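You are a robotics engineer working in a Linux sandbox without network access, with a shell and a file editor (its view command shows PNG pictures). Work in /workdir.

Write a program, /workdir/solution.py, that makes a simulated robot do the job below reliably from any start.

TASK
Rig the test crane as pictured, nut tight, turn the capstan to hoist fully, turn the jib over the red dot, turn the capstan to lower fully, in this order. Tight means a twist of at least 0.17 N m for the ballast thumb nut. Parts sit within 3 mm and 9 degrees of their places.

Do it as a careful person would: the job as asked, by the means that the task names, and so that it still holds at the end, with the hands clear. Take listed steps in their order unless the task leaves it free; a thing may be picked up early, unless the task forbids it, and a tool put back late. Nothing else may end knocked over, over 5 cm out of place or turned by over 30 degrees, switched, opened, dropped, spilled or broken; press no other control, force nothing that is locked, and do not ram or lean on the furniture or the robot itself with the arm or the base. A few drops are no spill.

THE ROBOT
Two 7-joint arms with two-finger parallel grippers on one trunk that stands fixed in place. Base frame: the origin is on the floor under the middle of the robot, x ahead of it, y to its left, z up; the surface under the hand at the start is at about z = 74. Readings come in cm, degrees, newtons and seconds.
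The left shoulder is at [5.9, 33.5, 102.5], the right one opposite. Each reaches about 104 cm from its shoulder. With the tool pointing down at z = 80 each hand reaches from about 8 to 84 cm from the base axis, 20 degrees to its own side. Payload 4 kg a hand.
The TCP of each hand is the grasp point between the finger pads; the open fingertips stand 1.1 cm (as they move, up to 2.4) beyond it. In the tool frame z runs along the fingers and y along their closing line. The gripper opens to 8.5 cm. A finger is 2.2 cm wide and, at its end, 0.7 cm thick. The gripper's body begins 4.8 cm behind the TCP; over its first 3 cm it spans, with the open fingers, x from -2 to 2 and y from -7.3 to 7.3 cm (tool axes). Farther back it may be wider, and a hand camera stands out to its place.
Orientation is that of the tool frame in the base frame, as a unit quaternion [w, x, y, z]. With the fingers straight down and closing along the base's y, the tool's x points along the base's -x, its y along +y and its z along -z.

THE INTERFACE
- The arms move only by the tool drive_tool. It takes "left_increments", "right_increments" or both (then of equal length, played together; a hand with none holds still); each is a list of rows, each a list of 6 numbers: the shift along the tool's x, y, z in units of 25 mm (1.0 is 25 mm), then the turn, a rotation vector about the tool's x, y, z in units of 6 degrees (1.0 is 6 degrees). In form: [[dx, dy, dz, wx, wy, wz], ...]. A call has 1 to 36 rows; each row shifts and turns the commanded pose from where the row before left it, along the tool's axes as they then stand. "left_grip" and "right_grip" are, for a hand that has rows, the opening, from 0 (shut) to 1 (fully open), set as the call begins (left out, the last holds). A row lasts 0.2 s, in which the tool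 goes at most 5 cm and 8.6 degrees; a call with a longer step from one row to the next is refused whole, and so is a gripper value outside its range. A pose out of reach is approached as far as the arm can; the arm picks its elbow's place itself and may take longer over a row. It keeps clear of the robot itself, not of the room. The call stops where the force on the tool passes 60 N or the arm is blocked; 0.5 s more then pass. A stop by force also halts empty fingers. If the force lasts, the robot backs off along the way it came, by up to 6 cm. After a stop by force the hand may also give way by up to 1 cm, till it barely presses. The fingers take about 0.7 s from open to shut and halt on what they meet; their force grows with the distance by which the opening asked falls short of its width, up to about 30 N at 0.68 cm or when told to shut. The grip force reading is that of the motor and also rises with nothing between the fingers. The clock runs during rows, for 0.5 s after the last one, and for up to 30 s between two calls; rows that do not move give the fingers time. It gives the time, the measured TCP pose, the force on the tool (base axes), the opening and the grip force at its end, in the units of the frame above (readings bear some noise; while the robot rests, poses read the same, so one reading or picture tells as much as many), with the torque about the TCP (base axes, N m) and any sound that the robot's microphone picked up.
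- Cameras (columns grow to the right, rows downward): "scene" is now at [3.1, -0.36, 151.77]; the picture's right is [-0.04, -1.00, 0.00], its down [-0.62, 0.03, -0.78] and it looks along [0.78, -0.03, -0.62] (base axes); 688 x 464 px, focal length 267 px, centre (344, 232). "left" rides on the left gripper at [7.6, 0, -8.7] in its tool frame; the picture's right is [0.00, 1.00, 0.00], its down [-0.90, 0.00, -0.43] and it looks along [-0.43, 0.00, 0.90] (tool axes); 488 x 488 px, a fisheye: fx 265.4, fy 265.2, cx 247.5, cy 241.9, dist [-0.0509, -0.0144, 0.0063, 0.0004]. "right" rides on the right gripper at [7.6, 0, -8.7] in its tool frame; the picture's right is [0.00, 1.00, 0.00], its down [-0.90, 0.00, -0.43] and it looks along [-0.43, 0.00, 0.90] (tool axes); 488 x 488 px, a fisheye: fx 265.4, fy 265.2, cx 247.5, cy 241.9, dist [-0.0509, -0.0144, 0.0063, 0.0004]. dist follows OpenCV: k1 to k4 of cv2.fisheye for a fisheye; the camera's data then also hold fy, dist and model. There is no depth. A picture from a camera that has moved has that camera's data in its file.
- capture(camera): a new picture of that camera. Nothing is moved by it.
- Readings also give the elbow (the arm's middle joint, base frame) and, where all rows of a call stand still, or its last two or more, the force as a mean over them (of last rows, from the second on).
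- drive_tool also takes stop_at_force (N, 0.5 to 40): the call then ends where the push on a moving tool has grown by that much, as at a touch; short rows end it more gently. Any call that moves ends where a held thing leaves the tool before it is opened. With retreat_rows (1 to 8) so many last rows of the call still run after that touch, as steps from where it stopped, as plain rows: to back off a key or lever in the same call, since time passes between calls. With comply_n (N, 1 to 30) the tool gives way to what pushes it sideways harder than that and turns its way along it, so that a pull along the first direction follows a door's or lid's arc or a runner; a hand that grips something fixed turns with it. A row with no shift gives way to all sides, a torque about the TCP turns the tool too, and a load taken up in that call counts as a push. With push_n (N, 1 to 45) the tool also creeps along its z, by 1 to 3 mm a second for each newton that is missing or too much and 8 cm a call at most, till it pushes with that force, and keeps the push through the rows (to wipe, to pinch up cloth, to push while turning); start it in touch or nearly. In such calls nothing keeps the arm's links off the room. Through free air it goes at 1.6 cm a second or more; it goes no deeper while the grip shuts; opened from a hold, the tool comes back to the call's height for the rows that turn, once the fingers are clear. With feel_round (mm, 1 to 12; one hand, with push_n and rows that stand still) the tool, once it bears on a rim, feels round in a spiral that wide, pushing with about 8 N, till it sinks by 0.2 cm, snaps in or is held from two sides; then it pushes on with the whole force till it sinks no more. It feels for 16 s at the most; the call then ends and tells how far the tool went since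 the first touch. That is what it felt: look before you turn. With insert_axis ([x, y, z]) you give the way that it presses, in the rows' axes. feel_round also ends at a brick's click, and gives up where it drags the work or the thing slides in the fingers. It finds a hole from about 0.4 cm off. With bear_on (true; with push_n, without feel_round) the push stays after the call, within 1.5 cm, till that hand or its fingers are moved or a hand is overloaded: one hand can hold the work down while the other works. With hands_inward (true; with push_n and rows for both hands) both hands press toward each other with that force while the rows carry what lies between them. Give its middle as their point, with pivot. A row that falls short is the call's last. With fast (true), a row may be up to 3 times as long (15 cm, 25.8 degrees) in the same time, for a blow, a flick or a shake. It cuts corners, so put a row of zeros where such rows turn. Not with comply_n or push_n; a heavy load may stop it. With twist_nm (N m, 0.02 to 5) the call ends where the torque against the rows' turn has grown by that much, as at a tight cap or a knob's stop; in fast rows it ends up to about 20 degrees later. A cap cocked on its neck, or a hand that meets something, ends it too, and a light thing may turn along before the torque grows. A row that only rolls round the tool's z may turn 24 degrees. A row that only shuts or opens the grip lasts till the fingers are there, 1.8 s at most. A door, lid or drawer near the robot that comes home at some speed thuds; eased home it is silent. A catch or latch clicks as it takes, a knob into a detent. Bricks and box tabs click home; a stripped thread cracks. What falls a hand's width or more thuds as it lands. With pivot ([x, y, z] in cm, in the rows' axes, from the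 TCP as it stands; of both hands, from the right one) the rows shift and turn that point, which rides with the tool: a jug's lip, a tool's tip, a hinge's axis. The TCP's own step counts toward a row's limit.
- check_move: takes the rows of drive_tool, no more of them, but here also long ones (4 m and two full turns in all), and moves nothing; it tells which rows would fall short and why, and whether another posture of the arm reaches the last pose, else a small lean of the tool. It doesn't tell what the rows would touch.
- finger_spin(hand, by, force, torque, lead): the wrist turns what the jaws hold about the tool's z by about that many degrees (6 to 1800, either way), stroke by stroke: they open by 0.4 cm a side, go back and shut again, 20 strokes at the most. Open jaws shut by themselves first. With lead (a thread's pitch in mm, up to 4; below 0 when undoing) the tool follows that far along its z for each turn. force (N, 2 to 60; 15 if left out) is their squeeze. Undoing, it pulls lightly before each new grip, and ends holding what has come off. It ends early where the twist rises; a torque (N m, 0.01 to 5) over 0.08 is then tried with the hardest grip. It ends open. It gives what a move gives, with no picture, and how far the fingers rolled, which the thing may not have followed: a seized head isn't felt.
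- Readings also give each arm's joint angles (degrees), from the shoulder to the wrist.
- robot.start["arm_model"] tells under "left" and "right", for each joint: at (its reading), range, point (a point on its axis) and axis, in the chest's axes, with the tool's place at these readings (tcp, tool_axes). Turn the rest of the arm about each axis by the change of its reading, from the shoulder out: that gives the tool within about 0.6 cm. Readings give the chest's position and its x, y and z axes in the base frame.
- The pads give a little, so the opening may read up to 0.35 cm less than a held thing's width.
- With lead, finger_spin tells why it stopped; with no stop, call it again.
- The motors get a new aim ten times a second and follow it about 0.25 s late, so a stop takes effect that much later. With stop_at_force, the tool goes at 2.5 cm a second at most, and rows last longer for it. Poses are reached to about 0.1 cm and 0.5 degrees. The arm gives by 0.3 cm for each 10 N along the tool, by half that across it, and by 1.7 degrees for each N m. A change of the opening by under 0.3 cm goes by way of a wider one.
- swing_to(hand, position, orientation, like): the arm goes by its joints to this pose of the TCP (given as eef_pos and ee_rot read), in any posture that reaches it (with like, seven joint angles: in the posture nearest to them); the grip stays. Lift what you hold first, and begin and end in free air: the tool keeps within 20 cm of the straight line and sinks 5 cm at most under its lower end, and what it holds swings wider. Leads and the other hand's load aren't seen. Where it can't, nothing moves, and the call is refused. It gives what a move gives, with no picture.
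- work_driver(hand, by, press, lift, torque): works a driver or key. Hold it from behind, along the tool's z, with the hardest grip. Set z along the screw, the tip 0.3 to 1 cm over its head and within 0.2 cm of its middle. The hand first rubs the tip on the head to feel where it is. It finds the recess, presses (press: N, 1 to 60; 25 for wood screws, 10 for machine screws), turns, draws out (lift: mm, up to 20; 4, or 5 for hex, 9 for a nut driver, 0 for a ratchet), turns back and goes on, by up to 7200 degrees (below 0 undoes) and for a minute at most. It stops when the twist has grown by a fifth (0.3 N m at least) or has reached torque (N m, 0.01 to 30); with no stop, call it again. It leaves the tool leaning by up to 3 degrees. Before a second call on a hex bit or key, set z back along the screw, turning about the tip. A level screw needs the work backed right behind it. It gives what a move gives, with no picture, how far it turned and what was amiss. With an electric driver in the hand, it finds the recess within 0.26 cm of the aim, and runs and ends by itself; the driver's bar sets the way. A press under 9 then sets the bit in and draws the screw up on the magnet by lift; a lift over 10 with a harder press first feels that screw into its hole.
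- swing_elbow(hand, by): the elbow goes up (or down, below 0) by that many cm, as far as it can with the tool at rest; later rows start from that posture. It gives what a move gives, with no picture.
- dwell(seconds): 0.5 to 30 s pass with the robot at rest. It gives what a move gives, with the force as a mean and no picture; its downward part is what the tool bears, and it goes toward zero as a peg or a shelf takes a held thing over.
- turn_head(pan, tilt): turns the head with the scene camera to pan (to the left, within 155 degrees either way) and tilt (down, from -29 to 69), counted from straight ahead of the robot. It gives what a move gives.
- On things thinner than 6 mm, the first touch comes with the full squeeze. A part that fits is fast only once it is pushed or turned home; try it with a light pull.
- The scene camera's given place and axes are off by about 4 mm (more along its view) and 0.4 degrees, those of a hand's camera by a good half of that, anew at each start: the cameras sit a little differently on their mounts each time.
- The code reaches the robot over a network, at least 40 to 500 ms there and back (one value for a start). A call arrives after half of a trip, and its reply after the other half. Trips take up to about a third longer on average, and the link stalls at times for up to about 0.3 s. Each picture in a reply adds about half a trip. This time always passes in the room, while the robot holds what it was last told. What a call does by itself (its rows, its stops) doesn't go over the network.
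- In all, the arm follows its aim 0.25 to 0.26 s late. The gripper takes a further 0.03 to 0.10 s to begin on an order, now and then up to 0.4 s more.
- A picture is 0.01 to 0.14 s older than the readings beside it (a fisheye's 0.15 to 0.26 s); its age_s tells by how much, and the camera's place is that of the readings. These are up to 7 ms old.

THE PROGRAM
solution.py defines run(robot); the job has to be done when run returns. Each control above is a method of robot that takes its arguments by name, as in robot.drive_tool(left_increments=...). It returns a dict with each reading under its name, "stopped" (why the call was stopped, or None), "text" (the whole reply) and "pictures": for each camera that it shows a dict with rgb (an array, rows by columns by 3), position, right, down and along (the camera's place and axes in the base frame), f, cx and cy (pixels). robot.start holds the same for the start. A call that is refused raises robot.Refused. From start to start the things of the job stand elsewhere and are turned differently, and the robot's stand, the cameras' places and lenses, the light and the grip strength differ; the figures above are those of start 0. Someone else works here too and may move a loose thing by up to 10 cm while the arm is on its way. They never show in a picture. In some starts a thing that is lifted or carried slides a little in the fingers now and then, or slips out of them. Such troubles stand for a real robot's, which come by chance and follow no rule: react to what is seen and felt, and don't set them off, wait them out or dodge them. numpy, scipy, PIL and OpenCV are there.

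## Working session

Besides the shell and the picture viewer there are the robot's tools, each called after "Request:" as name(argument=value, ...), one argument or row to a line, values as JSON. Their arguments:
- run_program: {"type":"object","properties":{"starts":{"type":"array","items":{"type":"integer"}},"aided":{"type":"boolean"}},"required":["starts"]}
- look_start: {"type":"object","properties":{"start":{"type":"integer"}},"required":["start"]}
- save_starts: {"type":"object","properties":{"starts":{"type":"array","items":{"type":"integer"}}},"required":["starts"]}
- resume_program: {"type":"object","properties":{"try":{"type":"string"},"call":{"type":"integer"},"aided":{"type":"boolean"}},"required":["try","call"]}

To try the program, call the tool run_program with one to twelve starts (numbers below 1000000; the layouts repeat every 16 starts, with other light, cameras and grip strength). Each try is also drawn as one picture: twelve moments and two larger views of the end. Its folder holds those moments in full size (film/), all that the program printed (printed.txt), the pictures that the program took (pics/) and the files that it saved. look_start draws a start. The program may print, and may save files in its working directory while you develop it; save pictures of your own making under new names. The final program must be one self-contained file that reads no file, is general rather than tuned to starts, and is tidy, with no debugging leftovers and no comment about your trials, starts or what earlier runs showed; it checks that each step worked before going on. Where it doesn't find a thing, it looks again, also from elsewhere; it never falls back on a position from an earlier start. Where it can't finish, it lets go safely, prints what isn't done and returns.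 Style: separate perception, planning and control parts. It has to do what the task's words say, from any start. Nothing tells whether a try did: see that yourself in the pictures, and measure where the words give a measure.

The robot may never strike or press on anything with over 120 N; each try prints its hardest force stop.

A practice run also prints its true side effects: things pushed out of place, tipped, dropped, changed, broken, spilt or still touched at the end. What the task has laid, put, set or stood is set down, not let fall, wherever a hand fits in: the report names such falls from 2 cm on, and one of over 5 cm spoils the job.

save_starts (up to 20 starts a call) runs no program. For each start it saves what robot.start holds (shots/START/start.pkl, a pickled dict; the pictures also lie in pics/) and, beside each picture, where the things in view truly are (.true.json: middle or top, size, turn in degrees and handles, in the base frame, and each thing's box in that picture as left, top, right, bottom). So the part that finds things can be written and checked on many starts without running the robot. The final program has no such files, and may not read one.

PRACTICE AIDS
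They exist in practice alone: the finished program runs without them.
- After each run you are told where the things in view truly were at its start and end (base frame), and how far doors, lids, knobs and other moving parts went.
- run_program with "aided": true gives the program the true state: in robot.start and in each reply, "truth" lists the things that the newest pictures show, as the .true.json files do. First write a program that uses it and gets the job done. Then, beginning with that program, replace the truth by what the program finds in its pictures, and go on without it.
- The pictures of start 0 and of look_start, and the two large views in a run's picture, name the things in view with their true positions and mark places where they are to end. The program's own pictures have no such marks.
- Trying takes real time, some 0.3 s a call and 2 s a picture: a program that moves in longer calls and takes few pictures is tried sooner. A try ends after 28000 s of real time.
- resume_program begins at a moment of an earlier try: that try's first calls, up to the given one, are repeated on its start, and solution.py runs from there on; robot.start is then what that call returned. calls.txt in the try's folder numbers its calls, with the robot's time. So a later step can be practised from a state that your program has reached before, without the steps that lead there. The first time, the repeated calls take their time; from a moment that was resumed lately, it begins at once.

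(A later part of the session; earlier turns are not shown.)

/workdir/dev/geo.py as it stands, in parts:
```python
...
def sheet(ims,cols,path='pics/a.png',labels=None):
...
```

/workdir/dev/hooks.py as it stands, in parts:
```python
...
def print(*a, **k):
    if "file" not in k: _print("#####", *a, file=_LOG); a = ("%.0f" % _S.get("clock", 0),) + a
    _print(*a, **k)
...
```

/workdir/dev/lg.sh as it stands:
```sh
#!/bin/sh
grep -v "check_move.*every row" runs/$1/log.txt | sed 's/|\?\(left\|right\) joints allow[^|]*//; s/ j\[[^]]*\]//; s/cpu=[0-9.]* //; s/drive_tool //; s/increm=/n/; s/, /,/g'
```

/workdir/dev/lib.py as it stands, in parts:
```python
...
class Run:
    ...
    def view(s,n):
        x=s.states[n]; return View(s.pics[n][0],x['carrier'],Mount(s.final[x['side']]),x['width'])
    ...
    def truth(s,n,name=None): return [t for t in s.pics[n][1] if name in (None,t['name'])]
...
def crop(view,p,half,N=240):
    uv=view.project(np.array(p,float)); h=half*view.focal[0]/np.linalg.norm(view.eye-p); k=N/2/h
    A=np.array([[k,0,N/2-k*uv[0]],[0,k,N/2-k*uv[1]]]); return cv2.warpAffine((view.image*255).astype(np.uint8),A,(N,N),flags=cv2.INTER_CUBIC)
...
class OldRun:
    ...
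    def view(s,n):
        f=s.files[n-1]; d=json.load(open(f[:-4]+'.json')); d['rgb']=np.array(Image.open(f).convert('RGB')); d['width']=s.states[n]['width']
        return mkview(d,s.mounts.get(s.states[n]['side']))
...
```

```bash
cd /workdir; sh dev/lg.sh 014_start101 | sed -n 104,150p | cut -c1-230; export OMP_NUM_THREADS=1 OPENBLAS_NUM_THREADS=1; cat > dev/tmp.py <<'E'
from lib import *
r=Run('014_start101')
ims=[]
ns=[n for n,x in r.states.items() if 'inspect' in x['where'] or 'pick' in x['where']][3:12]
for n in ns:
    v=r.view(n); ims.append(crop(v,(43.5,-10.5,74.6),6,300)); print(n,r.states[n]['where'],[(t['centre'],t['yaw'],t['tilt']) for t in r.truth(n,'ballast slab')])
geo.sheet(ims[:8],4)
E
python3 dev/tmp.py
```

```text
85 t=141.7 fetch>relay>pick>feel l n8 stop_a=4.0 -> [64.17,13.57,76.77,0.14,-0.07,35.75] F[-0.1,-1.2,0.3] M[0.0,0.01,0.0] w8.08 
86 t=143.6 relay>pick>grip>set_fingers l n1 grip=0.0 -> [64.17,13.59,76.79,0.04,-0.11,35.75] F[0.4,-0.7,0.8] M[-0.01,0.03,-0.03] w5.78 
88 t=147.9 relay>set_down>go>travel l n15 -> [43.46,-10.3,81.33,0.11,0.2,-60.1] F[-0.8,0.1,-0.8] M[0.0,-0.01,0.03] w5.78 
89 t=149.1 relay>set_down>go>travel l n2 -> [43.46,-10.53,78.61,-0.16,-0.04,-60.0] F[0.5,0.5,-1.1] M[-0.03,0.01,-0.01] w5.78 
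90 t=152.9 fetch>relay>set_down>feel l n20 stop_a=3.0 -> [43.49,-10.58,76.22,-0.16,-0.04,-60.0] F[-0.2,-0.2,0.4] M[0.02,-0.04,0.01] w5.78 |stopped in row 15 (left hand): TOUCH
91 t=154.2 relay>set_down>release>set_fingers l n1 grip=0.86 -> [43.49,-10.58,76.22,-0.16,-0.04,-60.0] F[0.1,0.4,0.0] M[0.02,0.01,0.03] w7.29 
92 t=155.8 fetch>relay>set_down>withdraw l n4 -> [43.52,-10.5,80.73,-0.16,-0.04,-60.0] F[-0.2,0.6,0.2] M[-0.01,0.04,0.0] w7.29 
94 t=160.0 use>park>go>travel l n14 -> [34.08,41.95,104.05,-0.11,-0.0,0.11] F[-0.5,0.7,-0.3] M[0.01,0.03,0.01] w7.29 
96 t=163.1 fetch>inspect>views>travel r n9 grip=0.12 -> [41.63,-17.46,84.0,0.0,-0.11,0.92] F[-0.7,0.5,-0.4] M[0.03,-0.01,-0.01] w1.00 
97 t=163.1 inspect>views>_look>look capture r  PIC 25
99 t=166.1 fetch>inspect>views>travel r n5 grip=0.12 -> [41.41,-3.91,83.98,0.0,-0.11,1.38] F[0.1,-0.1,-0.3] M[0.02,0.02,0.0] w1.00 
100 t=166.1 inspect>views>_look>look capture r  PIC 26
   * recognise ballast slab [43.45,-10.55,74.63] yaw -60.0 tilt 0.1 ERR [-0.05,-0.05,0.03] tyaw 120.0 ttilt 0 score 64.4 col 0.99 rim 0.87 shown 1.00
102 t=171.0 fetch>take>pick>travel r n5 grip=0.61 -> [43.49,-10.55,82.17,-0.03,0.11,30.27] F[0.3,0.5,0.0] M[-0.05,-0.02,-0.03] w5.26 
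103 t=172.3 fetch>take>pick>travel r n2 -> [43.41,-10.57,80.59,-0.03,0.11,30.16] F[-0.6,-0.6,0.2] M[-0.02,0.0,0.03] w5.26 
104 t=172.3 take>pick>_look>look capture r  PIC 27
   * judge ballast slab [43.43,-10.52,74.63] yaw -59.8 tilt 0.1 ERR [-1.77,-5.62,0.03] tyaw 125.0 ttilt 0 score -25.7 col -0.00 rim -0.03 shown 1.00
##### Setback: the ballast slab has been moved.
105 t=174.5 fit>empty_hand>withdraw r n3 -> [43.37,-10.53,83.6,-0.03,0.11,30.16] F[-0.4,-0.3,0.1] M[0.0,-0.02,-0.01] w5.26 
107 t=177.9 use>park>go>travel r n10 -> [33.84,-41.87,103.87,0.23,-0.0,-0.11] F[-0.2,-0.3,-0.1] M[0.0,-0.02,-0.01] w5.26 
108 t=179.1 use>park>go>travel r n2 -> [34.11,-42.07,104.01,0.23,0.11,0.0] F[1.2,0.0,0.2] M[0.04,-0.03,0.01] w5.26 
110 t=183.4 fetch>inspect>views>travel l n14 grip=0.12 -> [72.72,8.13,82.96,-6.17,-13.5,5.2] F[0.1,-0.2,0.5] M[-0.02,0.03,0.0] w0.97 
111 t=183.4 inspect>views>_look>look capture l  PIC 28
113 t=187.2 fetch>inspect>views>travel l n9 grip=0.12 -> [68.41,-0.69,82.7,-6.02,-13.58,-54.89] F[-0.6,-0.2,0.2] M[0.01,0.02,0.01] w0.97 
114 t=188.4 fetch>inspect>views>travel l n2 -> [68.61,-0.66,82.88,-6.55,-13.69,-54.63] F[0.2,-0.8,0.2] M[0.04,-0.03,-0.02] w0.97 
115 t=188.4 inspect>views>_look>look capture l  PIC 29
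   * recognise ballast slab [77.26,0.57,75.24] yaw 31.9 tilt 0.0 ERR [0.06,-0.03,0.04] tyaw -148.0 ttilt 0 score 60.8 col 0.97 rim 0.85 shown 1.00
117 t=195.8 fetch>relay>pick>travel l n3 grip=0.61 -> [76.24,2.27,82.75,-16.87,-10.37,-58.34] F[0.3,-0.3,0.2] M[0.0,-0.02,0.06] w5.25 
118 t=197.1 fetch>relay>pick>travel l n2 -> [76.24,2.25,81.16,-16.83,-10.71,-57.82] F[-0.6,0.3,0.5] M[0.01,0.0,0.0] w5.25 
119 t=197.1 relay>pick>_look>look capture l  PIC 30
   * judge ballast slab [77.26,0.58,75.26] yaw 31.8 tilt 0.1 ERR [0.06,-0.02,0.06] tyaw -148.0 ttilt 0 score 28.3 col 1.00 rim 0.96 shown 1.00
120 t=199.1 fetch>relay>pick>settle l n2 -> [76.34,2.08,80.14,-16.92,-10.47,-58.34] F[0.8,0.5,0.1] M[0.01,0.01,0.02] w5.25 
121 t=201.6 fetch>relay>pick>feel l n8 stop_a=4.0 -> [76.81,1.17,77.29,-16.92,-10.47,-58.34] F[0.5,-0.1,-0.6] M[0.0,-0.02,0.01] w5.25 
122 t=203.0 relay>pick>grip>set_fingers l n1 grip=0.0 -> [76.86,1.17,77.31,-17.22,-10.87,-57.97] F[0.5,0.5,0.3] M[-0.01,0.02,-0.02] w2.99 
124 t=206.9 relay>set_down>go>travel l n13 -> [43.78,-9.88,83.24,-17.21,10.02,-120.05] F[0.2,-0.3,-1.3] M[-0.01,-0.04,0.01] w2.99 
125 t=208.2 relay>set_down>go>travel l n2 -> [43.79,-9.9,79.21,-17.12,10.08,-120.05] F[0.3,-0.4,-1.6] M[-0.01,-0.03,-0.01] w2.99 
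126 t=210.8 fetch>relay>set_down>feel l n20 stop_a=3.0 -> [43.89,-9.86,77.87,-17.12,10.08,-120.05] F[0.5,-0.4,0.3] M[0.07,0.0,-0.02] w2.99 |stopped in row 9 (left hand): TOUCH
127 t=212.1 relay>set_down>release>set_fingers l n1 grip=0.53 -> [43.86,-9.81,77.86,-17.49,9.98,-119.89] F[0.5,0.2,0.4] M[0.0,-0.01,-0.01] w4.52 
128 t=213.7 fetch>relay>set_down>withdraw l n4 -> [44.67,-8.47,82.16,-17.59,9.92,-119.89] F[0.8,0.0,0.2] M[0.02,-0.01,-0.01] w4.52 
130 t=218.6 use>park>go>travel l n18 -> [34.08,41.86,104.07,0.11,0.11,0.0] F[-0.6,0.1,0.0] M[0.0,-0.02,0.03] w4.52 
132 t=222.0 fetch>inspect>views>travel r n9 grip=0.12 -> [41.68,-17.32,85.06,0.0,-0.23,1.15] F[-0.1,0.7,-0.3] M[0.0,-0.03,0.02] w1.05 
133 t=222.0 inspect>views>_look>look capture r  PIC 31
135 t=225.0 fetch>inspect>views>travel r n5 grip=0.12 -> [41.3,-3.76,85.07,-0.0,0.34,1.49] F[-0.8,-0.7,-0.5] M[-0.01,-0.01,-0.01] w1.05 
136 t=225.0 inspect>views>_look>look capture r  PIC 32
   * recognise ballast slab [43.44,-10.4,75.31] yaw -30.9 tilt 12.6 ERR [0.04,0.0,0.01] tyaw 149.0 ttilt 12 score 62.0 col 0.99 rim 0.82 shown 1.00
138 t=234.3 fetch>relay>pick>travel r n9 grip=0.61 -> [43.61,-10.82,82.79,3.46,1.57,59.13] F[0.5,-0.5,-0.1] M[-0.02,0.01,0.02] w5.21 
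139 t=235.6 fetch>relay>pick>travel r n2 -> [43.65,-10.77,81.31,3.44,1.82,59.08] F[0.1,-0.3,0.1] M[0.01,-0.01,-0.05] w5.21 
25 fit>fetch>inspect>views [([43.5, -10.5, 74.6], 120.0, 0), ([71.8, 26.6, 74.6], 45.0, 0), ([77.2, 0.6, 75.2], -148.0, 0)]
26 fit>fetch>inspect>views [([43.5, -10.5, 74.6], 120.0, 0), ([71.8, 26.6, 74.6], 45.0, 0), ([77.2, 0.6, 75.2], -148.0, 0)]
27 fit>fetch>take>pick [([45.2, -4.9, 74.6], 125.0, 0), ([71.8, 26.6, 74.6], 45.0, 0), ([77.2, 0.6, 75.2], -148.0, 0)]
28 fit>fetch>inspect>views [([45.2, -4.9, 74.6], 125.0, 0), ([71.8, 26.6, 74.6], 45.0, 0), ([77.2, 0.6, 75.2], -148.0, 0)]
29 fit>fetch>inspect>views [([45.2, -4.9, 74.6], 125.0, 0), ([71.8, 26.6, 74.6], 45.0, 0), ([77.2, 0.6, 75.2], -148.0, 0)]
30 fit>fetch>relay>pick [([45.2, -4.9, 74.6], 125.0, 0), ([71.8, 26.6, 74.6], 45.0, 0), ([77.2, 0.6, 75.2], -148.0, 0)]
31 fit>fetch>inspect>views [([45.2, -4.9, 74.6], 125.0, 0), ([71.8, 26.6, 74.6], 45.0, 0), ([43.4, -10.4, 75.3], 149.0, 12)]
32 fit>fetch>inspect>views [([45.2, -4.9, 74.6], 125.0, 0), ([71.8, 26.6, 74.6], 45.0, 0), ([43.4, -10.4, 75.3], 149.0, 12)]
33 fit>fetch>relay>pick [([45.2, -4.9, 74.6], 125.0, 0), ([71.8, 26.6, 74.6], 45.0, 0), ([43.4, -10.4, 75.3], 149.0, 12)]
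```

View /workdir/pics/a.png

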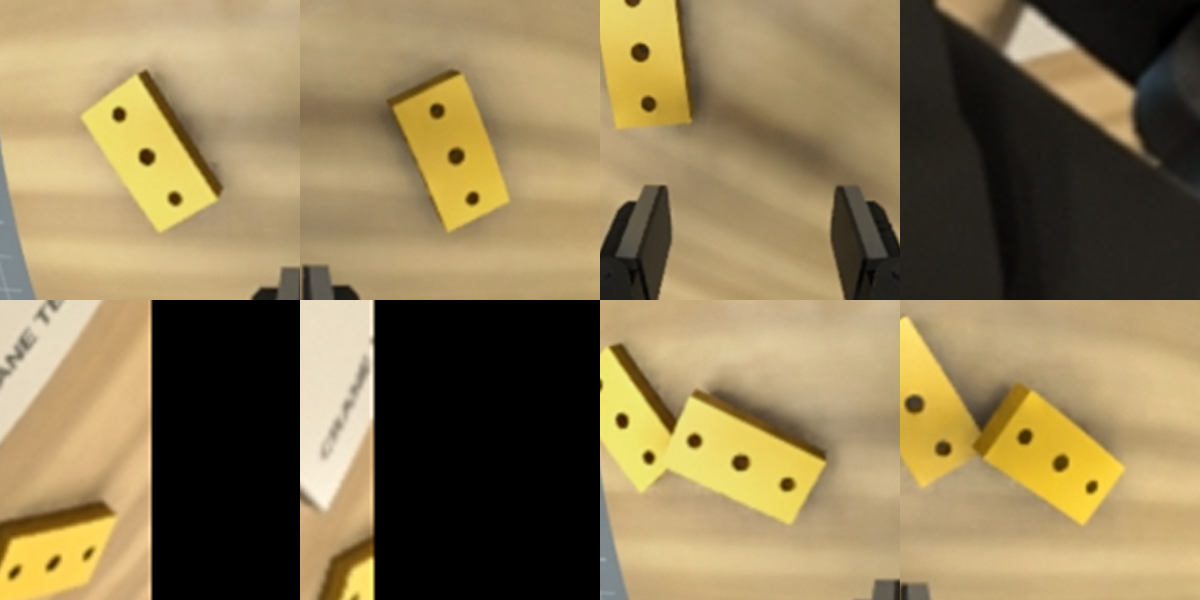

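```bash
cd /workdir; cat src/e_plan.py
```

```text
# =============================================================================
# Planning: where the hands go, and by which way. A station is a pose of the tool as six numbers: the
# TCP's place, the tool's lean from plumb (a level rotation vector) and its yaw, which doesn't wrap.
# =============================================================================

DOWNWARD = np.diag([1.0, -1.0, -1.0])
CLEARANCE = 1.5
LOWEST_TRAVEL, HIGHEST_TRAVEL = TABLE + 5, TABLE + 38
MOST_LEAN = 66


@dataclass(frozen=True)
class Grip:
    """The point of a part that goes between the pads, its widths there along x and y, and how far the
    fingertips reach past that point."""
    centre: tuple
    widths: tuple
    depth: float


GRIPS = {
    SLAB: Grip((0, 0, 0.6), (3.0, 5.8), 0.4),
    NUT: Grip((0, 0, 1.02), (2.38, 2.38), 0.57),
    HOOD: Grip((0, 0, 1.22), (5.0, 2.5), 0.52),
    STACK: Grip((0, 0, 1.5), (1.28, 1.28), 0.5),
    CAB: Grip((0.06, 0, 2.0), (3.84, 2.66), 0.5),
    KNOB: Grip((0, 0, 0.9), (2.98, 2.98), 0.6),
}


@dataclass(frozen=True)
class Fitting:
    """A step of the rigging: the part, its home and the tool's yaw in the crane's frame, and how far
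    above its home the part meets its peg."""
    shape: Shape
    home: tuple
    yaw: float
    lead_in: float

    @property
    def part(self):
        return Thing(self.shape, pose(self.home))


FITTINGS = (
    Fitting(SLAB, (STUD[0], 0, 0.0), 90, 4.38),
    Fitting(SLAB, (STUD[0], 0, 1.2), 90, 3.18),
    Fitting(SLAB, (STUD[0], 0, 2.4), 90, 1.98),
    Fitting(NUT, (STUD[0], 0, 3.6), 180, 0.78),
    Fitting(HOOD, (2.0, 3.8, 0), 90, 0.74),
    Fitting(STACK, (3.25, 3.8, 2.45), 90, 0.75),
    Fitting(CAB, (2.7, -3.7, 0), -90, 0.72),
    Fitting(KNOB, (CAPSTAN[0], 0, 3.28), 180, 0.84),
)


def tool_at(station):
    return pose(station[:3], turn([*station[3:5], 0]) @ turn(Z * station[5]) @ DOWNWARD)


def station_of(tool, near):
    """The station of a tool's pose, with its yaw nearest to the one given."""
    lean = swing_onto(-Z, tool[:3, 2])
    return np.r_[tool[:3, 3], lean[:2], near + wrap(heading(turn(-lean) @ tool[:3, 0]) - near)]


def lean_of(station):
    return float(np.hypot(*station[3:5]))


def offset(station, shift=(0, 0, 0), yaw=0.0):
    return station + np.r_[shift, 0, 0, yaw]


def backed(station, distance):
    return offset(station, -distance * tool_at(station)[:3, 2])


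def swung(station, axis_point, angle):
    """The station carried round an upright axis."""
    rotation = turn(Z * angle)
    return np.r_[axis_point + rotation @ (station[:3] - axis_point), rotation[:2, :2] @ station[3:5],
                 station[5] + angle]


def between(start, goal, step, swing):
    """Evenly spaced stations after the start, up to the goal."""
    change = goal - start
    angle = np.hypot(lean_of(change), change[5]) * (1 + max(lean_of(start), lean_of(goal)) / 250)
    count = int(np.ceil(max(np.linalg.norm(change[:3]) / step, angle / swing, 1)))
    return [start + change * (i + 1) / count for i in range(count)]


def grip_frame(shape, yaw, pitch=0):
    """The tool's pose in the frame of a part that it holds, and the width between the pads."""
    grip = GRIPS[shape]
    width = grip.widths[int(abs(wrap(yaw, 180)) < 45)]
    rotation = turn(Z * yaw) @ DOWNWARD @ turn(Y * pitch)
    return pose(grip.centre + (grip.depth - fingertip(width)) * rotation[:, 2], rotation), width


def hand(*widths, held=None):
    """What moves with the tool, posed in its frame."""
    shapes = [*(gripper(round(float(width), 1)) for width in widths), WRIST]
    return [Thing(shape, np.eye(4)) for shape in shapes] + ([held] if held else [])


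class Limb:
    """What an arm can reach, judged from its lengths with the elbow up."""

    def __init__(self, shoulder):
        self.shoulder = shoulder

    def forearm(self, tool):
        """The forearm's direction, and the distance from shoulder to wrist."""
        reach = tool[:3, 3] - WRIST_BACK * tool[:3, 2] - self.shoulder
        span, along = np.linalg.norm(reach), unit(reach)
        elbow_side = Z + 0.25 * np.sign(self.shoulder[1]) * Y
        cosine = np.clip((span ** 2 + FOREARM ** 2 - UPPER_ARM ** 2) / (2 * span * FOREARM), -1, 1)
        return cosine * along - np.sqrt(1 - cosine ** 2) * unit(elbow_side - along * (along @ elbow_side)), span

    def easy_yaw(self, tool):
        """The yaw at which the last joint is in the middle of its range."""
        return heading(turn(swing_onto(tool[:3, 2], -Z)) @ self.forearm(tool)[0])

    def station(self, tool):
        return station_of(tool, self.easy_yaw(tool))

    def strain(self, station):
        """How awkward a station is for the arm; inf if it is out of reach."""
        tool = tool_at(station)
        forearm, span = self.forearm(tool)
        bend, roll = angle_between(forearm, tool[:3, 2]), abs(station[5] - self.easy_yaw(tool))
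        if not 27 < span < 71.5 or bend > 112 or roll > 166:
            return np.inf
        return float(ramp(span, 66, 71.5) + ramp(span, 34, 27) + 2 * ramp(bend, 35, 10) + ramp(bend, 100, 112)
                     + ramp(roll, 135, 166))


class Room:
    """The space in which one hand moves: all that it must not touch."""

    def __init__(self, world, other_hand, without=None):
        self.world = world
        self.things = [thing for thing in world.fixtures() + world.loose + other_hand if thing is not without]
        cloud = np.concatenate([apply(thing.pose, thing.shape.cloud) for thing in self.things + world.details()])
        self.cloud = cloud[np.argsort(cloud[:, 2])]

    def headroom(self, station, load):
        """How far the lowest point of what moves with the tool is above the surface under it."""
        tool = tool_at(station)
        corners = np.concatenate([apply(tool @ thing.pose, thing.shape.corners) for thing in load])
        return float((corners[:, 2] - self.world.ground(corners)).min())

    def is_free(self, station, load, margin, floor=TABLE):
        tool = tool_at(station)
        for thing in load:
            frame = tool @ thing.pose
            lowest = apply(frame, thing.shape.corners)[:, 2].min()
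            local = apply(inverse(frame), self.cloud[np.searchsorted(self.cloud[:, 2], lowest - 1.8 * margin):])
            local = local[thing.shape.bounds.contains(local, margin)]
            if lowest < floor or len(local) and any(part.contains(local, margin).any() for part in thing.shape.solids):
                return False
        return True

    def is_open(self, start, goal, load, margin, floor=TABLE):
        stations = between(start, goal, max(1.0, margin), 6)
        return all(self.is_free(station, load, margin, floor) for station in [goal, start, *stations[:-1]])

    def route(self, start, goal, load, bare):
        """The lowest way up from the start, across with the load, and down to the goal, where only the
        bare hand has to keep clear; None if there is none."""
        for height in np.arange(min(start[2], goal[2]), HIGHEST_TRAVEL, 1.5):
            across = [offset(end, Z * max(0, height - end[2])) for end in (start, goal)]
            if self.is_open(*across, load, CLEARANCE + self.world.doubt, LOWEST_TRAVEL):
                return [*across, goal] if self.is_open(across[1], goal, bare, 0.1) else None
        return None

    def routes(self, limb, start, goal, load, bare):
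        """The straight route, and then some by way of a point that the arm reaches with ease."""
        yield self.route(start, goal, load, bare)
        for aside, end in itertools.product((0, 25, -25), (start, goal)):
            place = limb.shoulder + 45 * turn(Z * (heading(end[:3] - limb.shoulder) + aside))[:, 0]
            first = self.route(start, np.r_[place[:2], end[2], 0, 0, end[5]], load, [])
            second = first and self.route(first[1], goal, load, bare)
            yield second and first[:2] + second

    def shows(self, eye, target):
        sight = (target - eye)[None]
        return all(thing.blocks(eye, sight)[0] > 0.88 for thing in self.things)


def viewpoints(limb, room, start, load, target, distance, slant, eyes=(), yaw=None):
    """Stations from which the hand's camera sees a target beside the fingers, best first. They keep away
    from the eyes that have looked already; a yaw, if given, is kept to as far as may be."""
    outward = heading(target - limb.shoulder)
    tilt_axis = turn(Z * outward) @ -Y
    found = []
    for lean, roll, side in itertools.product((0, 15, 30), range(-150, 151, 30), (-1, 1)):
        across = np.sin(np.radians(slant))
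        sight = np.array([-0.64 * across, 0.77 * side * across, np.cos(np.radians(slant))])
        station = np.r_[0, 0, 0, lean * tilt_axis[:2], outward + roll]
        rotation = tool_at(station)[:3, :3]
        eye = target - distance * rotation @ sight
        station[:3] = eye - rotation @ NOMINAL_MOUNT[:3, 3]
        if all(np.linalg.norm(eye - old) > 0.5 * distance for old in eyes):
            effort = np.linalg.norm(station[:3] - start[:3]) / 50 + abs(station[5] - start[5]) / 150
            cost = (limb.strain(station) + lean / 30 + 2 * ramp(angle_between(eye - target, Z), slant, 0)
                    + (effort if yaw is None else abs(station[5] - yaw) / 20))
            found.append((cost, station, eye))
    for cost, station, eye in sorted(found, key=lambda entry: entry[0]):
        if (np.isfinite(cost) and room.shows(eye, target)
                and room.is_free(station, load, CLEARANCE + room.world.doubt, LOWEST_TRAVEL)):
            yield station


@dataclass
class Grasp:
    """A hold on a lying part: the station, the part in the tool's frame, its width between the pads and
    the opening with which the fingers come down."""
    station: np.ndarray
    held: Thing
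    width: float
    opening: float
    cost: float


def squared(part):
    """The same part; if it is round, with its x level."""
    if part.shape.period or not 3 < part.tilt < 177:
        return part
    axis = part.pose[:3, 2]
    level = unit(np.cross(Z, axis))
    return Thing(part.shape, pose(part.pose[:3, 3], np.array([level, np.cross(axis, level), axis]).T))


def grasps(options, limb, room):
    """Those holds that touch nothing else, best first. An option is a part, and a yaw and pitch in its frame."""
    found = []
    for part, yaw, pitch in options:
        frame, width = grip_frame(part.shape, yaw, pitch)
        tool = part.pose @ frame
        if angle_between(tool[:3, 2], -Z) > MOST_LEAN or abs(tool[2, 1]) > 0.45:
            continue
        station = limb.station(tool)
        cost = limb.strain(station) + (lean_of(station) / 45) ** 2
        overlap = -GRIPS[part.shape].depth * tool[2, 2] + PAD_HALF_WIDTH * abs(tool[2, 0])
        for spare, tightness in ((2.2, 0), (1.4, 0.4), (0.8, 1.2)) if np.isfinite(cost) else ():
            opening = min(FULL_OPENING, width + spare)
            lift = max(0, 0.15 - room.headroom(station, hand(opening, width)))
            lifted = offset(station, Z * lift)
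            if (lift < overlap and room.is_free(lifted, hand(width), 0.1)
                    and room.is_open(backed(lifted, 4), lifted, hand(opening), 0.1)):
                held = Thing(part.shape, inverse(tool_at(lifted)) @ part.pose)
                found.append(Grasp(lifted, held, width, opening, cost + tightness + 2 * lift))
                break
    return sorted(found, key=lambda grasp: grasp.cost)


def fitting_options(part, fitting):
    """The holds from which an upright part can be fitted: one for each way round in which it is the same."""
    plumb = part.moved(np.r_[0, 0, 0, swing_onto(part.pose[:3, 2], Z)])
    return [(Thing(part.shape, plumb.pose @ pose(rotation=turn(Z * yaw))), fitting.yaw, 0)
            for yaw in range(0, 360, part.shape.period or 30)]


def fitting_strain(part, fitting, limb):
    """How awkward it is for an arm to take an upright part for its fitting."""
    tools = [twin.pose @ grip_frame(twin.shape, yaw)[0] for twin, yaw, _ in fitting_options(part, fitting)[:2]]
    return min(limb.strain(limb.station(tool)) for tool in tools) if part.shape.period else 0.0


def stages(world, without=None):
    """Free spots of the bare table in front of the site, which both hands reach."""
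    spots = [apply(world.site.pose, (u, SITE.bounds.low[1] - gap, -DECK_HEIGHT))
             for gap, u in ((9, -12), (9, -3), (9, -21), (15, -8), (15, -17), (9, 6))]
    return [spot for spot in spots if (world.ground(spot + grid(5, 2.5)) == TABLE).all()
            and all(level_distance(spot, part.middle) > 8 for part in world.loose if part is not without)]


def placings(held, width, limb, room, spots, upright, ease):
    """Ways to set a held part down on one of the spots, upright or else on its side; best first. Each is
    its cost, the station and the part as it will lie. ease rates a lying part for the next hold."""
    closing = held.pose[1, :3]
    if upright:
        ups = [Z, -Z] if held.shape is SLAB else [Z]
    else:
        side = np.cross(Z, closing)
        ups = [sign * unit(side if held.shape.period == 0 else side.round()) for sign in (-1, 1)]
    found = []
    for up in (up for up in ups if angle_between(held.pose[:3, :3] @ up, -Z) <= MOST_LEAN):
        for (rank, spot), yaw in itertools.product(enumerate(spots[:3]), range(0, 360, 30)):
            part = Thing(held.shape, laid(held.shape, turn(Z * yaw) @ turn(swing_onto(up, Z)), spot + Z, spot, TABLE))
            station = limb.station(part.pose @ inverse(held.pose))
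            cost = limb.strain(station) + (lean_of(station) / 45) ** 2 + 0.2 * rank
            if np.isfinite(cost):
                roll = abs(station[5] - limb.easy_yaw(tool_at(station)))
                found.append((cost + roll / 300 + (ease(part) if upright else 0), station, part))
    for cost, station, part in sorted(found, key=lambda entry: entry[0]):
        drop = max(0, 0.05 - room.headroom(station, hand(width)))
        if np.isfinite(cost) and drop < 0.45 and room.is_free(offset(station, Z), hand(width + 1.5), 0.5):
            yield cost + 3 * drop, offset(station, Z * drop), part


def ways_to_let_go(held, width, limb, room, start):
    """Stations at which to set a held part down: upright, else on its side, else just as it is held."""
    spots = stages(room.world)
    for upright in (True, False):
        options = placings(held, width, limb, room, spots, upright, lambda _: 0)
        yield from (station for _, station, _ in itertools.islice(options, 8))
    for station in (np.r_[spot[:2], start[2:]] for spot in spots):
        yield offset(station, -Z * room.headroom(station, hand(width, held=held)))


def relays(part, limb, room, spots, ease):
    """Pairs of a hold and a placing that bring a part to a spot, best first: upright if that can be done
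    in one go, else on its side."""
    part = squared(part)
    options = itertools.product([part], range(0, 360, 90 if part.shape.period else 30), range(-180, 180, 10))
    holds = grasps(options, limb, room)
    for upright in (True, False):
        found = []
        for grasp in holds:
            placing = next(placings(grasp.held, grasp.width, limb, room, spots, upright, ease), None)
            if placing:
                found.append((grasp.cost + placing[0], grasp, placing[1]))
            if len(found) == 12:
                break
        yield from (entry[1:] for entry in sorted(found, key=lambda entry: entry[0]))


def hops():
    """Small level shifts, nearest first, with which a part feels for its peg."""
    return np.concatenate([radius * ring(count) for radius, count in ((0, 1), (0.1, 6), (0.2, 12))])


def search_cells(world):
    """Middles of the squares into which the table round the site and the board is cut for a search."""
    board = apply(inverse(world.site.pose), world.board.middle)
    return [apply(world.site.pose, (u, v, 1 - DECK_HEIGHT))
            for u in np.arange(11, board[0] - 28, -14) for v in np.arange(-22, 21, 14)]
```

```bash
cd /workdir; sh dev/lg.sh 014_start101 | grep -n "#####" | grep -v "won't stand" | cut -c1-200; grep -n -B6 -A3 "REFUSED" runs/014_start104/log.txt | cut -c1-260 | head -50
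```

```text
1:##### Now finding the crane.
92:##### Now fitting the ballast slab.
121:##### Setback: the ballast slab has been moved.
1514:##### Setback: the ballast slab didn't find its peg.
1809:##### Setback: the ballast slab didn't find its peg.
1967:##### Setback: the ballast slab didn't find its peg.
2109:##### Now fitting the ballast slab.
2165:##### Now fitting the ballast slab.
2223:##### Now fitting the thumb nut.
2290:##### Now fitting the engine hood.
2329:##### Now fitting the exhaust stack.
2389:##### Now fitting the cab.
2430:##### Now fitting the capstan knob.
2487:##### Now hoisting.
2540:##### Now turning the jib.
2568:##### Now lowering.
2626:##### The crane is rigged and tested.
2629:##### calls 2603 pics 382 cpu 518
631-496 t=805.0 cpu=0.3 search>views>way>can_follow check_move r increm=1 every row is in reach
632-497 t=806.8 cpu=0.0 find>search>views>travel drive_tool r increm=4 grip=0.12 -> [41.03, -13.91, 92.81, 0.1, -0.06, 118.66] F[-0.3, -0.6, 0.1] M[-0.03, 0.0, 0.02] w0.98 j[73, 30, 66, 107, 148, -63, -56] right joints allow a turn about the tool's z of: [150.
633-498 t=806.8 cpu=0.0 search>views>_look>look capture r  PIC 93
634-   * scan_colours 
635-499 t=806.8 cpu=0.3 park>go>way>can_follow check_move r increm=3 every row is in reach
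636-500 t=811.0 cpu=0.0 use>park>go>travel drive_tool r increm=16 -> [34.03, -41.93, 104.18, -0.11, 0.11, 0.34] F[-0.3, 0.3, 0.2] M[-0.02, 0.0, -0.01] w0.98 j[59, 30, 114, 109, 152, -84, -118] right joints allow a turn about the tool's z of: [90.0, -320.0]
637:REFUSED swing_to swing_to was refused (it found no way there; nothing moved)
638-##### Setback: swing_to was refused (it found no way there; nothing moved).
639-501 t=811.0 cpu=0.1 search>views>way>can_follow check_move r increm=2 every row is in reach
640-502 t=813.8 cpu=0.0 find>search>views>travel drive_tool r increm=9 grip=0.12 -> [36.49, -9.73, 91.28, 0.13, 0.1, -14.7] F[0.2, -0.8, 0.5] M[-0.04, -0.01, 0.05] w0.98 j[87, 66, 108, 111, 119, -97, -164] right joints allow a turn about the tool's z of: [20.0
--
658-516 t=823.4 cpu=0.0 find>search>views>travel drive_tool r increm=4 grip=0.12 -> [44.82, -17.76, 92.71, -0.47, 0.01, -31.32] F[-0.5, -0.9, -0.1] M[0.0, -0.01, 0.0] w0.98 j[69, 64, 105, 103, 118, -97, -171] right joints allow a turn about the tool's z of: [1
659-517 t=823.4 cpu=0.0 search>views>_look>look capture r  PIC 96
660-   * recognise cab [38.44, -0.52, 75.91] yaw 99.3 tilt 90.0 ERR [-0.06, -0.02, -0.09] tyaw 60.0 ttilt 0 score 10.7 col 0.75 rim 0.75 shown 0.44
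661-   * scan_colours 
662-518 t=823.4 cpu=2.5 park>go>way>can_follow check_move r increm=2 every row is in reach
663-519 t=828.4 cpu=0.0 use>park>go>travel drive_tool r increm=8 -> [33.97, -42.11, 104.01, 0.34, -0.0, 0.0] F[0.2, -0.8, 0.4] M[-0.01, -0.04, 0.01] w0.98 j[56, 32, 114, 109, 150, -86, -115] right joints allow a turn about the tool's z of: [90.0, -320.0]
664:REFUSED swing_to swing_to was refused (it found no way there; nothing moved)
665-##### Setback: swing_to was refused (it found no way there; nothing moved).
666-520 t=828.4 cpu=0.1 search>views>way>can_follow check_move r increm=2 every row is in reach
667-521 t=831.1 cpu=0.0 find>search>views>travel drive_tool r increm=9 grip=0.12 -> [36.3, -9.62, 91.33, -0.08, 0.24, -14.59] F[0.3, -0.2, 0.7] M[0.02, -0.01, 0.0] w0.98 j[86, 68, 110, 111, 118, -100, -163] right joints allow a turn about the tool's z of: [20.
--
685-535 t=840.8 cpu=0.0 find>search>views>travel drive_tool r increm=2 -> [44.8, -17.8, 92.86, 0.05, -0.25, -31.21] F[-0.4, 0.8, -1.3] M[0.0, 0.02, 0.01] w0.98 j[68, 66, 108, 104, 117, -100, -169] right joints allow a turn about the tool's z of: [10.0, -360.0]
686-536 t=840.8 cpu=0.0 search>views>_look>look capture r  PIC 99
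687-   * recognise cab [38.4, -0.42, 75.96] yaw 59.7 tilt 2.4 ERR [-0.1, 0.08, -0.04] tyaw 60.0 ttilt 0 score 11.9 col 0.84 rim 0.83 shown 0.45
688-   * scan_colours 
689-537 t=840.8 cpu=2.7 park>go>way>can_follow check_move r increm=2 every row is in reach
690-538 t=846.0 cpu=0.0 use>park>go>travel drive_tool r increm=8 -> [33.91, -42.16, 103.94, -0.0, -0.46, -0.11] F[0.1, -0.2, 0.2] M[-0.01, -0.02, 0.01] w0.98 j[55, 35, 116, 110, 148, -87, -112] right joints allow a turn about the tool's z of: [90.0, -320.0]
691:REFUSED swing_to swing_to was refused (it found no way there; nothing moved)
692-##### Setback: swing_to was refused (it found no way there; nothing moved).
693-539 t=846.0 cpu=0.2 search>views>way>can_follow check_move r increm=2 every row is in reach
694-540 t=848.8 cpu=0.0 find>search>views>travel drive_tool r increm=9 grip=0.12 -> [36.19, -9.52, 91.55, 0.06, 0.45, -14.36] F[-0.2, 0.0, 0.0] M[0.02, -0.03, 0.0] w0.98 j[85, 71, 113, 110, 117, -104, -161] right joints allow a turn about the tool's z of: [20.
--
712-554 t=858.1 cpu=0.0 find>search>views>travel drive_tool r increm=4 grip=0.12 -> [44.89, -17.9, 92.76, 0.17, 0.19, -31.43] F[0.0, 0.1, 0.8] M[0.01, 0.01, -0.02] w0.98 j[67, 69, 110, 103, 115, -104, -168] right joints allow a turn about the tool's z of: [10.
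713-555 t=858.1 cpu=0.0 search>views>_look>look capture r  PIC 102
714-   * recognise cab [38.39, -0.4, 75.91] yaw 105.0 tilt 90.0 ERR [-0.11, 0.1, -0.09] tyaw 60.0 ttilt 0 score 11.7 col 0.80 rim 0.75 shown 0.46
715-   * scan_colours 
716-556 t=858.1 cpu=2.2 park>go>way>can_follow check_move r increm=2 every row is in reach
717-557 t=862.8 cpu=0.0 use>park>go>travel drive_tool r increm=8 -> [33.91, -41.9, 104.01, 0.11, -0.11, -0.11] F[-0.8, 0.3, -1.9] M[0.0, 0.03, 0.02] w0.98 j[54, 37, 118, 110, 147, -89, -110] right joints allow a turn about the tool's z of: [90.0, -320.0]
718:REFUSED swing_to swing_to was refused (it found no way there; nothing moved)
719-##### Setback: swing_to was refused (it found no way there; nothing moved).
720-558 t=862.8 cpu=0.1 search>views>way>can_follow check_move r increm=2 every row is in reach
721-559 t=865.5 cpu=0.0 find>search>views>travel drive_tool r increm=9 grip=0.12 -> [36.32, -9.81, 91.29, -0.33, 0.16, -14.59] F[0.2, -0.1, -0.2] M[-0.01, 0.01, 0.03] w0.98 j[84, 73, 116, 111, 115, -107, -160] right joints allow a turn about the tool's z of: [
--
739-573 t=874.9 cpu=0.0 find>search>views>travel drive_tool r increm=4 grip=0.12 -> [44.73, -17.87, 92.89, 0.03, 0.11, -30.96] F[0.8, -0.3, -0.7] M[0.01, 0.02, -0.03] w0.98 j[68, 67, 109, 104, 117, -101, -168] right joints allow a turn about the tool's z of: [
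740-574 t=874.9 cpu=0.0 search>views>_look>look capture r  PIC 105
741-   * recognise cab [38.34, -0.38, 75.93] yaw 165.2 tilt 90.0 ERR [-0.16, 0.12, -0.07] tyaw 60.0 ttilt 0 score 12.9 col 0.81 rim 0.69 shown 0.50
742-   * scan_colours 
743-575 t=874.9 cpu=2.8 park>go>way>can_follow check_move r increm=2 every row is in reach
744-576 t=880.0 cpu=0.0 use>park>go>travel drive_tool r increm=8 -> [33.94, -41.96, 103.89, 0.34, -0.35, -0.46] F[0.0, 0.2, 0.6] M[0.01, -0.02, 0.0] w0.98 j[54, 36, 117, 110, 147, -88, -112] right joints allow a turn about the tool's z of: [90.0, -320.0]
```

```bash
cd /workdir; f(){ sed 's/|\?\(left\|right\) joints allow[^|]*//; s/cpu=[0-9.]* //; s/drive_tool //; s/increm=/n/; s/, /,/g; s/F\[[^]]*\] M\[[^]]*\]//'; }; grep -v "check_move.*every row\|capture\|scan_col" runs/014_start104/log.txt | f | awk '$1>=468 && $1<=500 || /^#####/ && 0' | cut -c1-220; echo ....; grep -v "check_move.*every row\|capture\|scan_col" runs/014_start104/log.txt | f | awk '$1>=590 && $1<=660 && $1+0>0' | cut -c1-200
```

```text
468 t=775.1 relay>set_down>go>travel r n19 -> [39.71,-1.2,84.21,24.66,43.27,150.36]  w3.85 j[35,59,30,77,126,-97,-21] 
469 t=776.2 relay>set_down>go>travel r n3 -> [39.75,-1.17,79.59,25.5,43.53,150.02]  w3.85 j[34,63,28,77,124,-94,-18] 
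470 t=779.7 fetch>relay>set_down>feel r n20 stop_a=3.0 -> [39.62,-1.16,77.15,25.16,43.32,149.81]  w3.85 j[34,66,28,77,124,-92,-17] |stopped in row 15 (right hand): TOUCH
471 t=780.7 relay>set_down>release>set_fingers r n1 grip=0.63 -> [39.62,-1.16,77.14,25.01,43.39,149.93]  w5.40 j[34,66,28,77,124,-92,-17] 
472 t=782.0 fetch>relay>set_down>withdraw r n4 -> [42.64,-2.91,80.11,25.16,43.32,149.81]  w5.40 j[31,65,28,72,126,-98,-20] 
474 t=785.0 fetch>inspect>views>travel r n11 grip=0.12 -> [44.57,2.92,85.28,0.0,-0.0,135.33]  w0.98 j[71,48,52,86,139,-65,-55] 
477 t=786.8 fetch>inspect>views>travel r n4 grip=0.12 -> [35.11,-6.65,85.26,0.11,-0.04,135.33]  w0.98 j[80,36,57,114,140,-51,-47] 
479 t=790.8 fit>empty_hand>withdraw r n3 -> [35.09,-6.71,88.27,0.0,-0.0,135.44]  w0.98 j[83,33,60,112,144,-55,-50] 
481 t=792.1 find>search>views>travel r n3 grip=0.12 -> [31.7,-6.99,91.43,0.0,-0.0,135.44]  w0.98 j[92,27,65,114,150,-57,-56] 
484 t=795.9 fetch>inspect>views>travel r n3 grip=0.12 -> [35.22,-6.65,85.28,-0.11,0.04,135.33]  w0.98 j[80,36,56,114,140,-51,-47] 
487 t=797.6 fetch>inspect>views>travel r n4 grip=0.12 -> [44.67,2.8,85.23,-0.11,0.04,135.44]  w0.98 j[71,49,52,86,138,-65,-55] 
489 t=801.9 fit>empty_hand>withdraw r n3 -> [44.67,2.9,88.22,0.0,-0.0,135.44]  w0.98 j[72,46,54,84,140,-68,-56] 
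491 t=803.2 find>search>views>travel r n3 grip=0.12 -> [44.9,6.34,91.51,0.0,-0.0,135.44]  w0.98 j[72,47,54,75,141,-75,-62] 
494 t=805.0 find>search>views>travel r n4 grip=0.12 -> [42.58,-3.29,91.44,0.1,-0.05,128.92]  w0.98 j[74,39,59,94,144,-67,-57] 
497 t=806.8 find>search>views>travel r n4 grip=0.12 -> [41.03,-13.91,92.81,0.1,-0.06,118.66]  w0.98 j[73,30,66,107,148,-63,-56] 
500 t=811.0 use>park>go>travel r n16 -> [34.03,-41.93,104.18,-0.11,0.11,0.34]  w0.98 j[59,30,114,109,152,-84,-118] 
....
592 t=891.8 find>search>views>travel r n4 grip=0.12 -> [44.89,-17.95,92.74,-0.1,0.5,-31.32]  w0.98 j[67,69,110,103,116,-103,-168] 
593 t=892.8 find>search>views>travel r n2 -> [44.89,-17.73,92.73,-0.03,-0.11,-31.43]  w0.98 j[67,69,110,103,115,-103,-168] 
596 t=897.4 use>park>go>travel r n8 -> [33.92,-42.01,103.9,0.0,-0.11,0.23]  w0.98 j[54,37,117,110,147,-89,-110] 
598 t=900.1 find>search>views>travel r n9 grip=0.12 -> [36.46,-9.62,91.42,0.03,0.23,-14.59]  w0.98 j[84,73,115,110,115,-106,-160] 
600 t=900.1 search>views>way>can_follow check_move r n1 right hand would fall short: row 1 (row 1: joint 6,7 at its end (1 is at the shoulder); short by 2.4 cm and 2.0 degrees; another posture of the 
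601 t=900.1 search>views>way>can_follow check_move r n2 right hand would fall short: row 2 (row 2: joint 6,7 at its end (1 is at the shoulder); short by 2.3 cm and 3.0 degrees; another posture of the 
602 t=900.1 search>views>way>can_follow check_move r n2 right hand would fall short: row 1,2 (row 1: joint 6,7 at its end (1 is at the shoulder); short by 1.3 cm and 1.0 degrees; another posture of th
603 t=900.1 search>views>way>can_follow check_move r n2 right hand would fall short: row 1,2 (row 1: joint 6,7 at its end (1 is at the shoulder); short by 8.2 cm and 0.0 degrees; another posture of th
604 t=900.1 search>views>way>can_follow check_move r n3 right hand would fall short: row 1,2,3 (row 1: joint 6,7 at its end (1 is at the shoulder); short by 1.6 cm and 1.0 degrees; another posture of 
605 t=900.1 search>views>way>can_follow check_move r n5 right hand would fall short: row 4,5 (row 4: joint 6,7 at its end (1 is at the shoulder); short by 3.6 cm and 1.0 degrees; another posture of th
606 t=900.1 search>views>way>can_follow check_move r n4 right hand would fall short: row 4 (row 4: joint 6,7 at its end (1 is at the shoulder); short by 4.3 cm and 0.0 degrees; another posture of the 
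608 t=903.8 find>search>views>travel r n4 grip=0.12 -> [32.27,-18.42,91.59,0.11,-0.02,-20.98]  w0.98 j[83,66,118,124,125,-97,-150] 
611 t=908.0 find>search>views>travel r n4 grip=0.12 -> [44.69,-17.88,92.73,-0.06,-0.22,-30.96]  w0.98 j[68,68,110,104,116,-103,-167] 
614 t=912.4 use>park>go>travel r n8 -> [33.98,-41.81,104.08,-0.0,-0.23,-0.34]  w0.98 j[55,37,117,110,147,-89,-111] 
615 t=913.3 use>park>go>travel r n2 -> [33.99,-41.95,104.02,-0.11,0.34,-0.34]  w0.98 j[54,37,117,109,147,-89,-111] 
617 t=916.1 find>search>views>travel r n9 grip=0.12 -> [36.27,-9.76,91.51,0.13,0.1,-14.25]  w0.98 j[84,72,115,111,116,-106,-159] 
619 t=916.1 search>views>way>can_follow check_move r n1 right hand would fall short: row 1 (row 1: joint 6,7 at its end (1 is at the shoulder); short by 2.4 cm and 2.0 degrees; another posture of the 
620 t=916.1 search>views>way>can_follow check_move r n2 right hand would fall short: row 2 (row 2: joint 6,7 at its end (1 is at the shoulder); short by 2.2 cm and 3.0 degrees; another posture of the 
621 t=916.1 search>views>way>can_follow check_move r n2 right hand would fall short: row 1,2 (row 1: joint 6,7 at its end (1 is at the shoulder); short by 1.4 cm and 1.0 degrees; another posture of th
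622 t=916.1 search>views>way>can_follow check_move r n2 right hand would fall short: row 1,2 (row 1: joint 6,7 at its end (1 is at the shoulder); short by 8.1 cm and 0.0 degrees; another posture of th
623 t=916.1 search>views>way>can_follow check_move r n3 right hand would fall short: row 1,2,3 (row 1: joint 6,7 at its end (1 is at the shoulder); short by 1.5 cm and 1.0 degrees; another posture of 
624 t=916.1 search>views>way>can_follow check_move r n4 right hand would fall short: row 4 (row 4: joint 6,7 at its end (1 is at the shoulder); short by 3.3 cm and 1.0 degrees; another posture of the 
625 t=916.1 search>views>way>can_follow check_move r n4 right hand would fall short: row 4 (row 4: joint 6,7 at its end (1 is at the shoulder); short by 4.3 cm and 0.0 degrees; another posture of the 
627 t=920.6 find>search>views>travel r n4 grip=0.12 -> [32.35,-18.33,91.47,-0.06,-0.34,-21.2]  w0.98 j[83,66,118,124,125,-96,-151] 
630 t=924.8 find>search>views>travel r n4 grip=0.12 -> [44.72,-17.78,92.71,0.2,0.3,-30.96]  w0.98 j[67,68,110,104,116,-103,-168] 
633 t=929.4 use>park>go>travel r n8 -> [33.9,-42.07,104.02,-0.12,-0.34,-0.46]  w0.98 j[54,37,117,110,147,-89,-111] 
634 t=946.4 views>use>park>reset_posture swing_to r positi=[34.0,-42.0,104.0] -> [34.05,-42.04,104.0,0.23,-0.0,-0.0]  w0.98 j[-19,0,0,108,0,72,18] 
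636 t=949.5 find>search>views>travel l n8 grip=0.12 -> [38.08,13.61,91.6,0.13,0.1,-14.36]  w1.07 j[16,19,-18,110,8,51,-25] 
639 t=952.1 find>search>views>travel l n4 grip=0.12 -> [50.19,14.0,92.64,-0.0,-0.11,-3.44]  w1.07 j[14,30,-13,89,7,60,-26] 
640 t=953.0 find>search>views>travel l n2 -> [50.42,13.77,92.81,-0.12,-0.11,-3.44]  w1.07 j[14,30,-13,89,7,61,-26] 
643 t=960.1 find>search>views>travel l n5 grip=0.12 -> [36.23,9.19,91.55,0.0,-0.0,3.32]  w1.07 j[27,20,-14,109,6,51,-47] 
646 t=961.9 find>search>views>travel l n4 grip=0.12 -> [46.76,9.43,92.04,-0.09,0.13,-18.76]  w1.07 j[18,30,-17,92,9,59,-19] 
649 t=964.0 find>search>views>travel l n5 grip=0.12 -> [63.21,13.8,92.74,0.0,-0.11,3.21]  w1.07 j[13,46,-10,59,7,74,-26] 
652 t=968.5 find>search>views>travel l n4 grip=0.12 -> [61.36,9.16,92.08,0.03,0.23,-14.36]  w1.07 j[16,46,-14,59,10,74,-15] 
655 t=970.8 find>search>views>travel l n6 grip=0.12 -> [49.57,23.1,91.48,-0.0,-0.11,-1.49]  w1.07 j[4,27,-12,97,6,55,-17] 
658 t=972.8 find>search>views>travel l n5 grip=0.12 -> [35.4,23.06,91.49,-0.0,-0.11,-1.95]  w1.07 j[5,11,-14,121,4,47,-21] 
```

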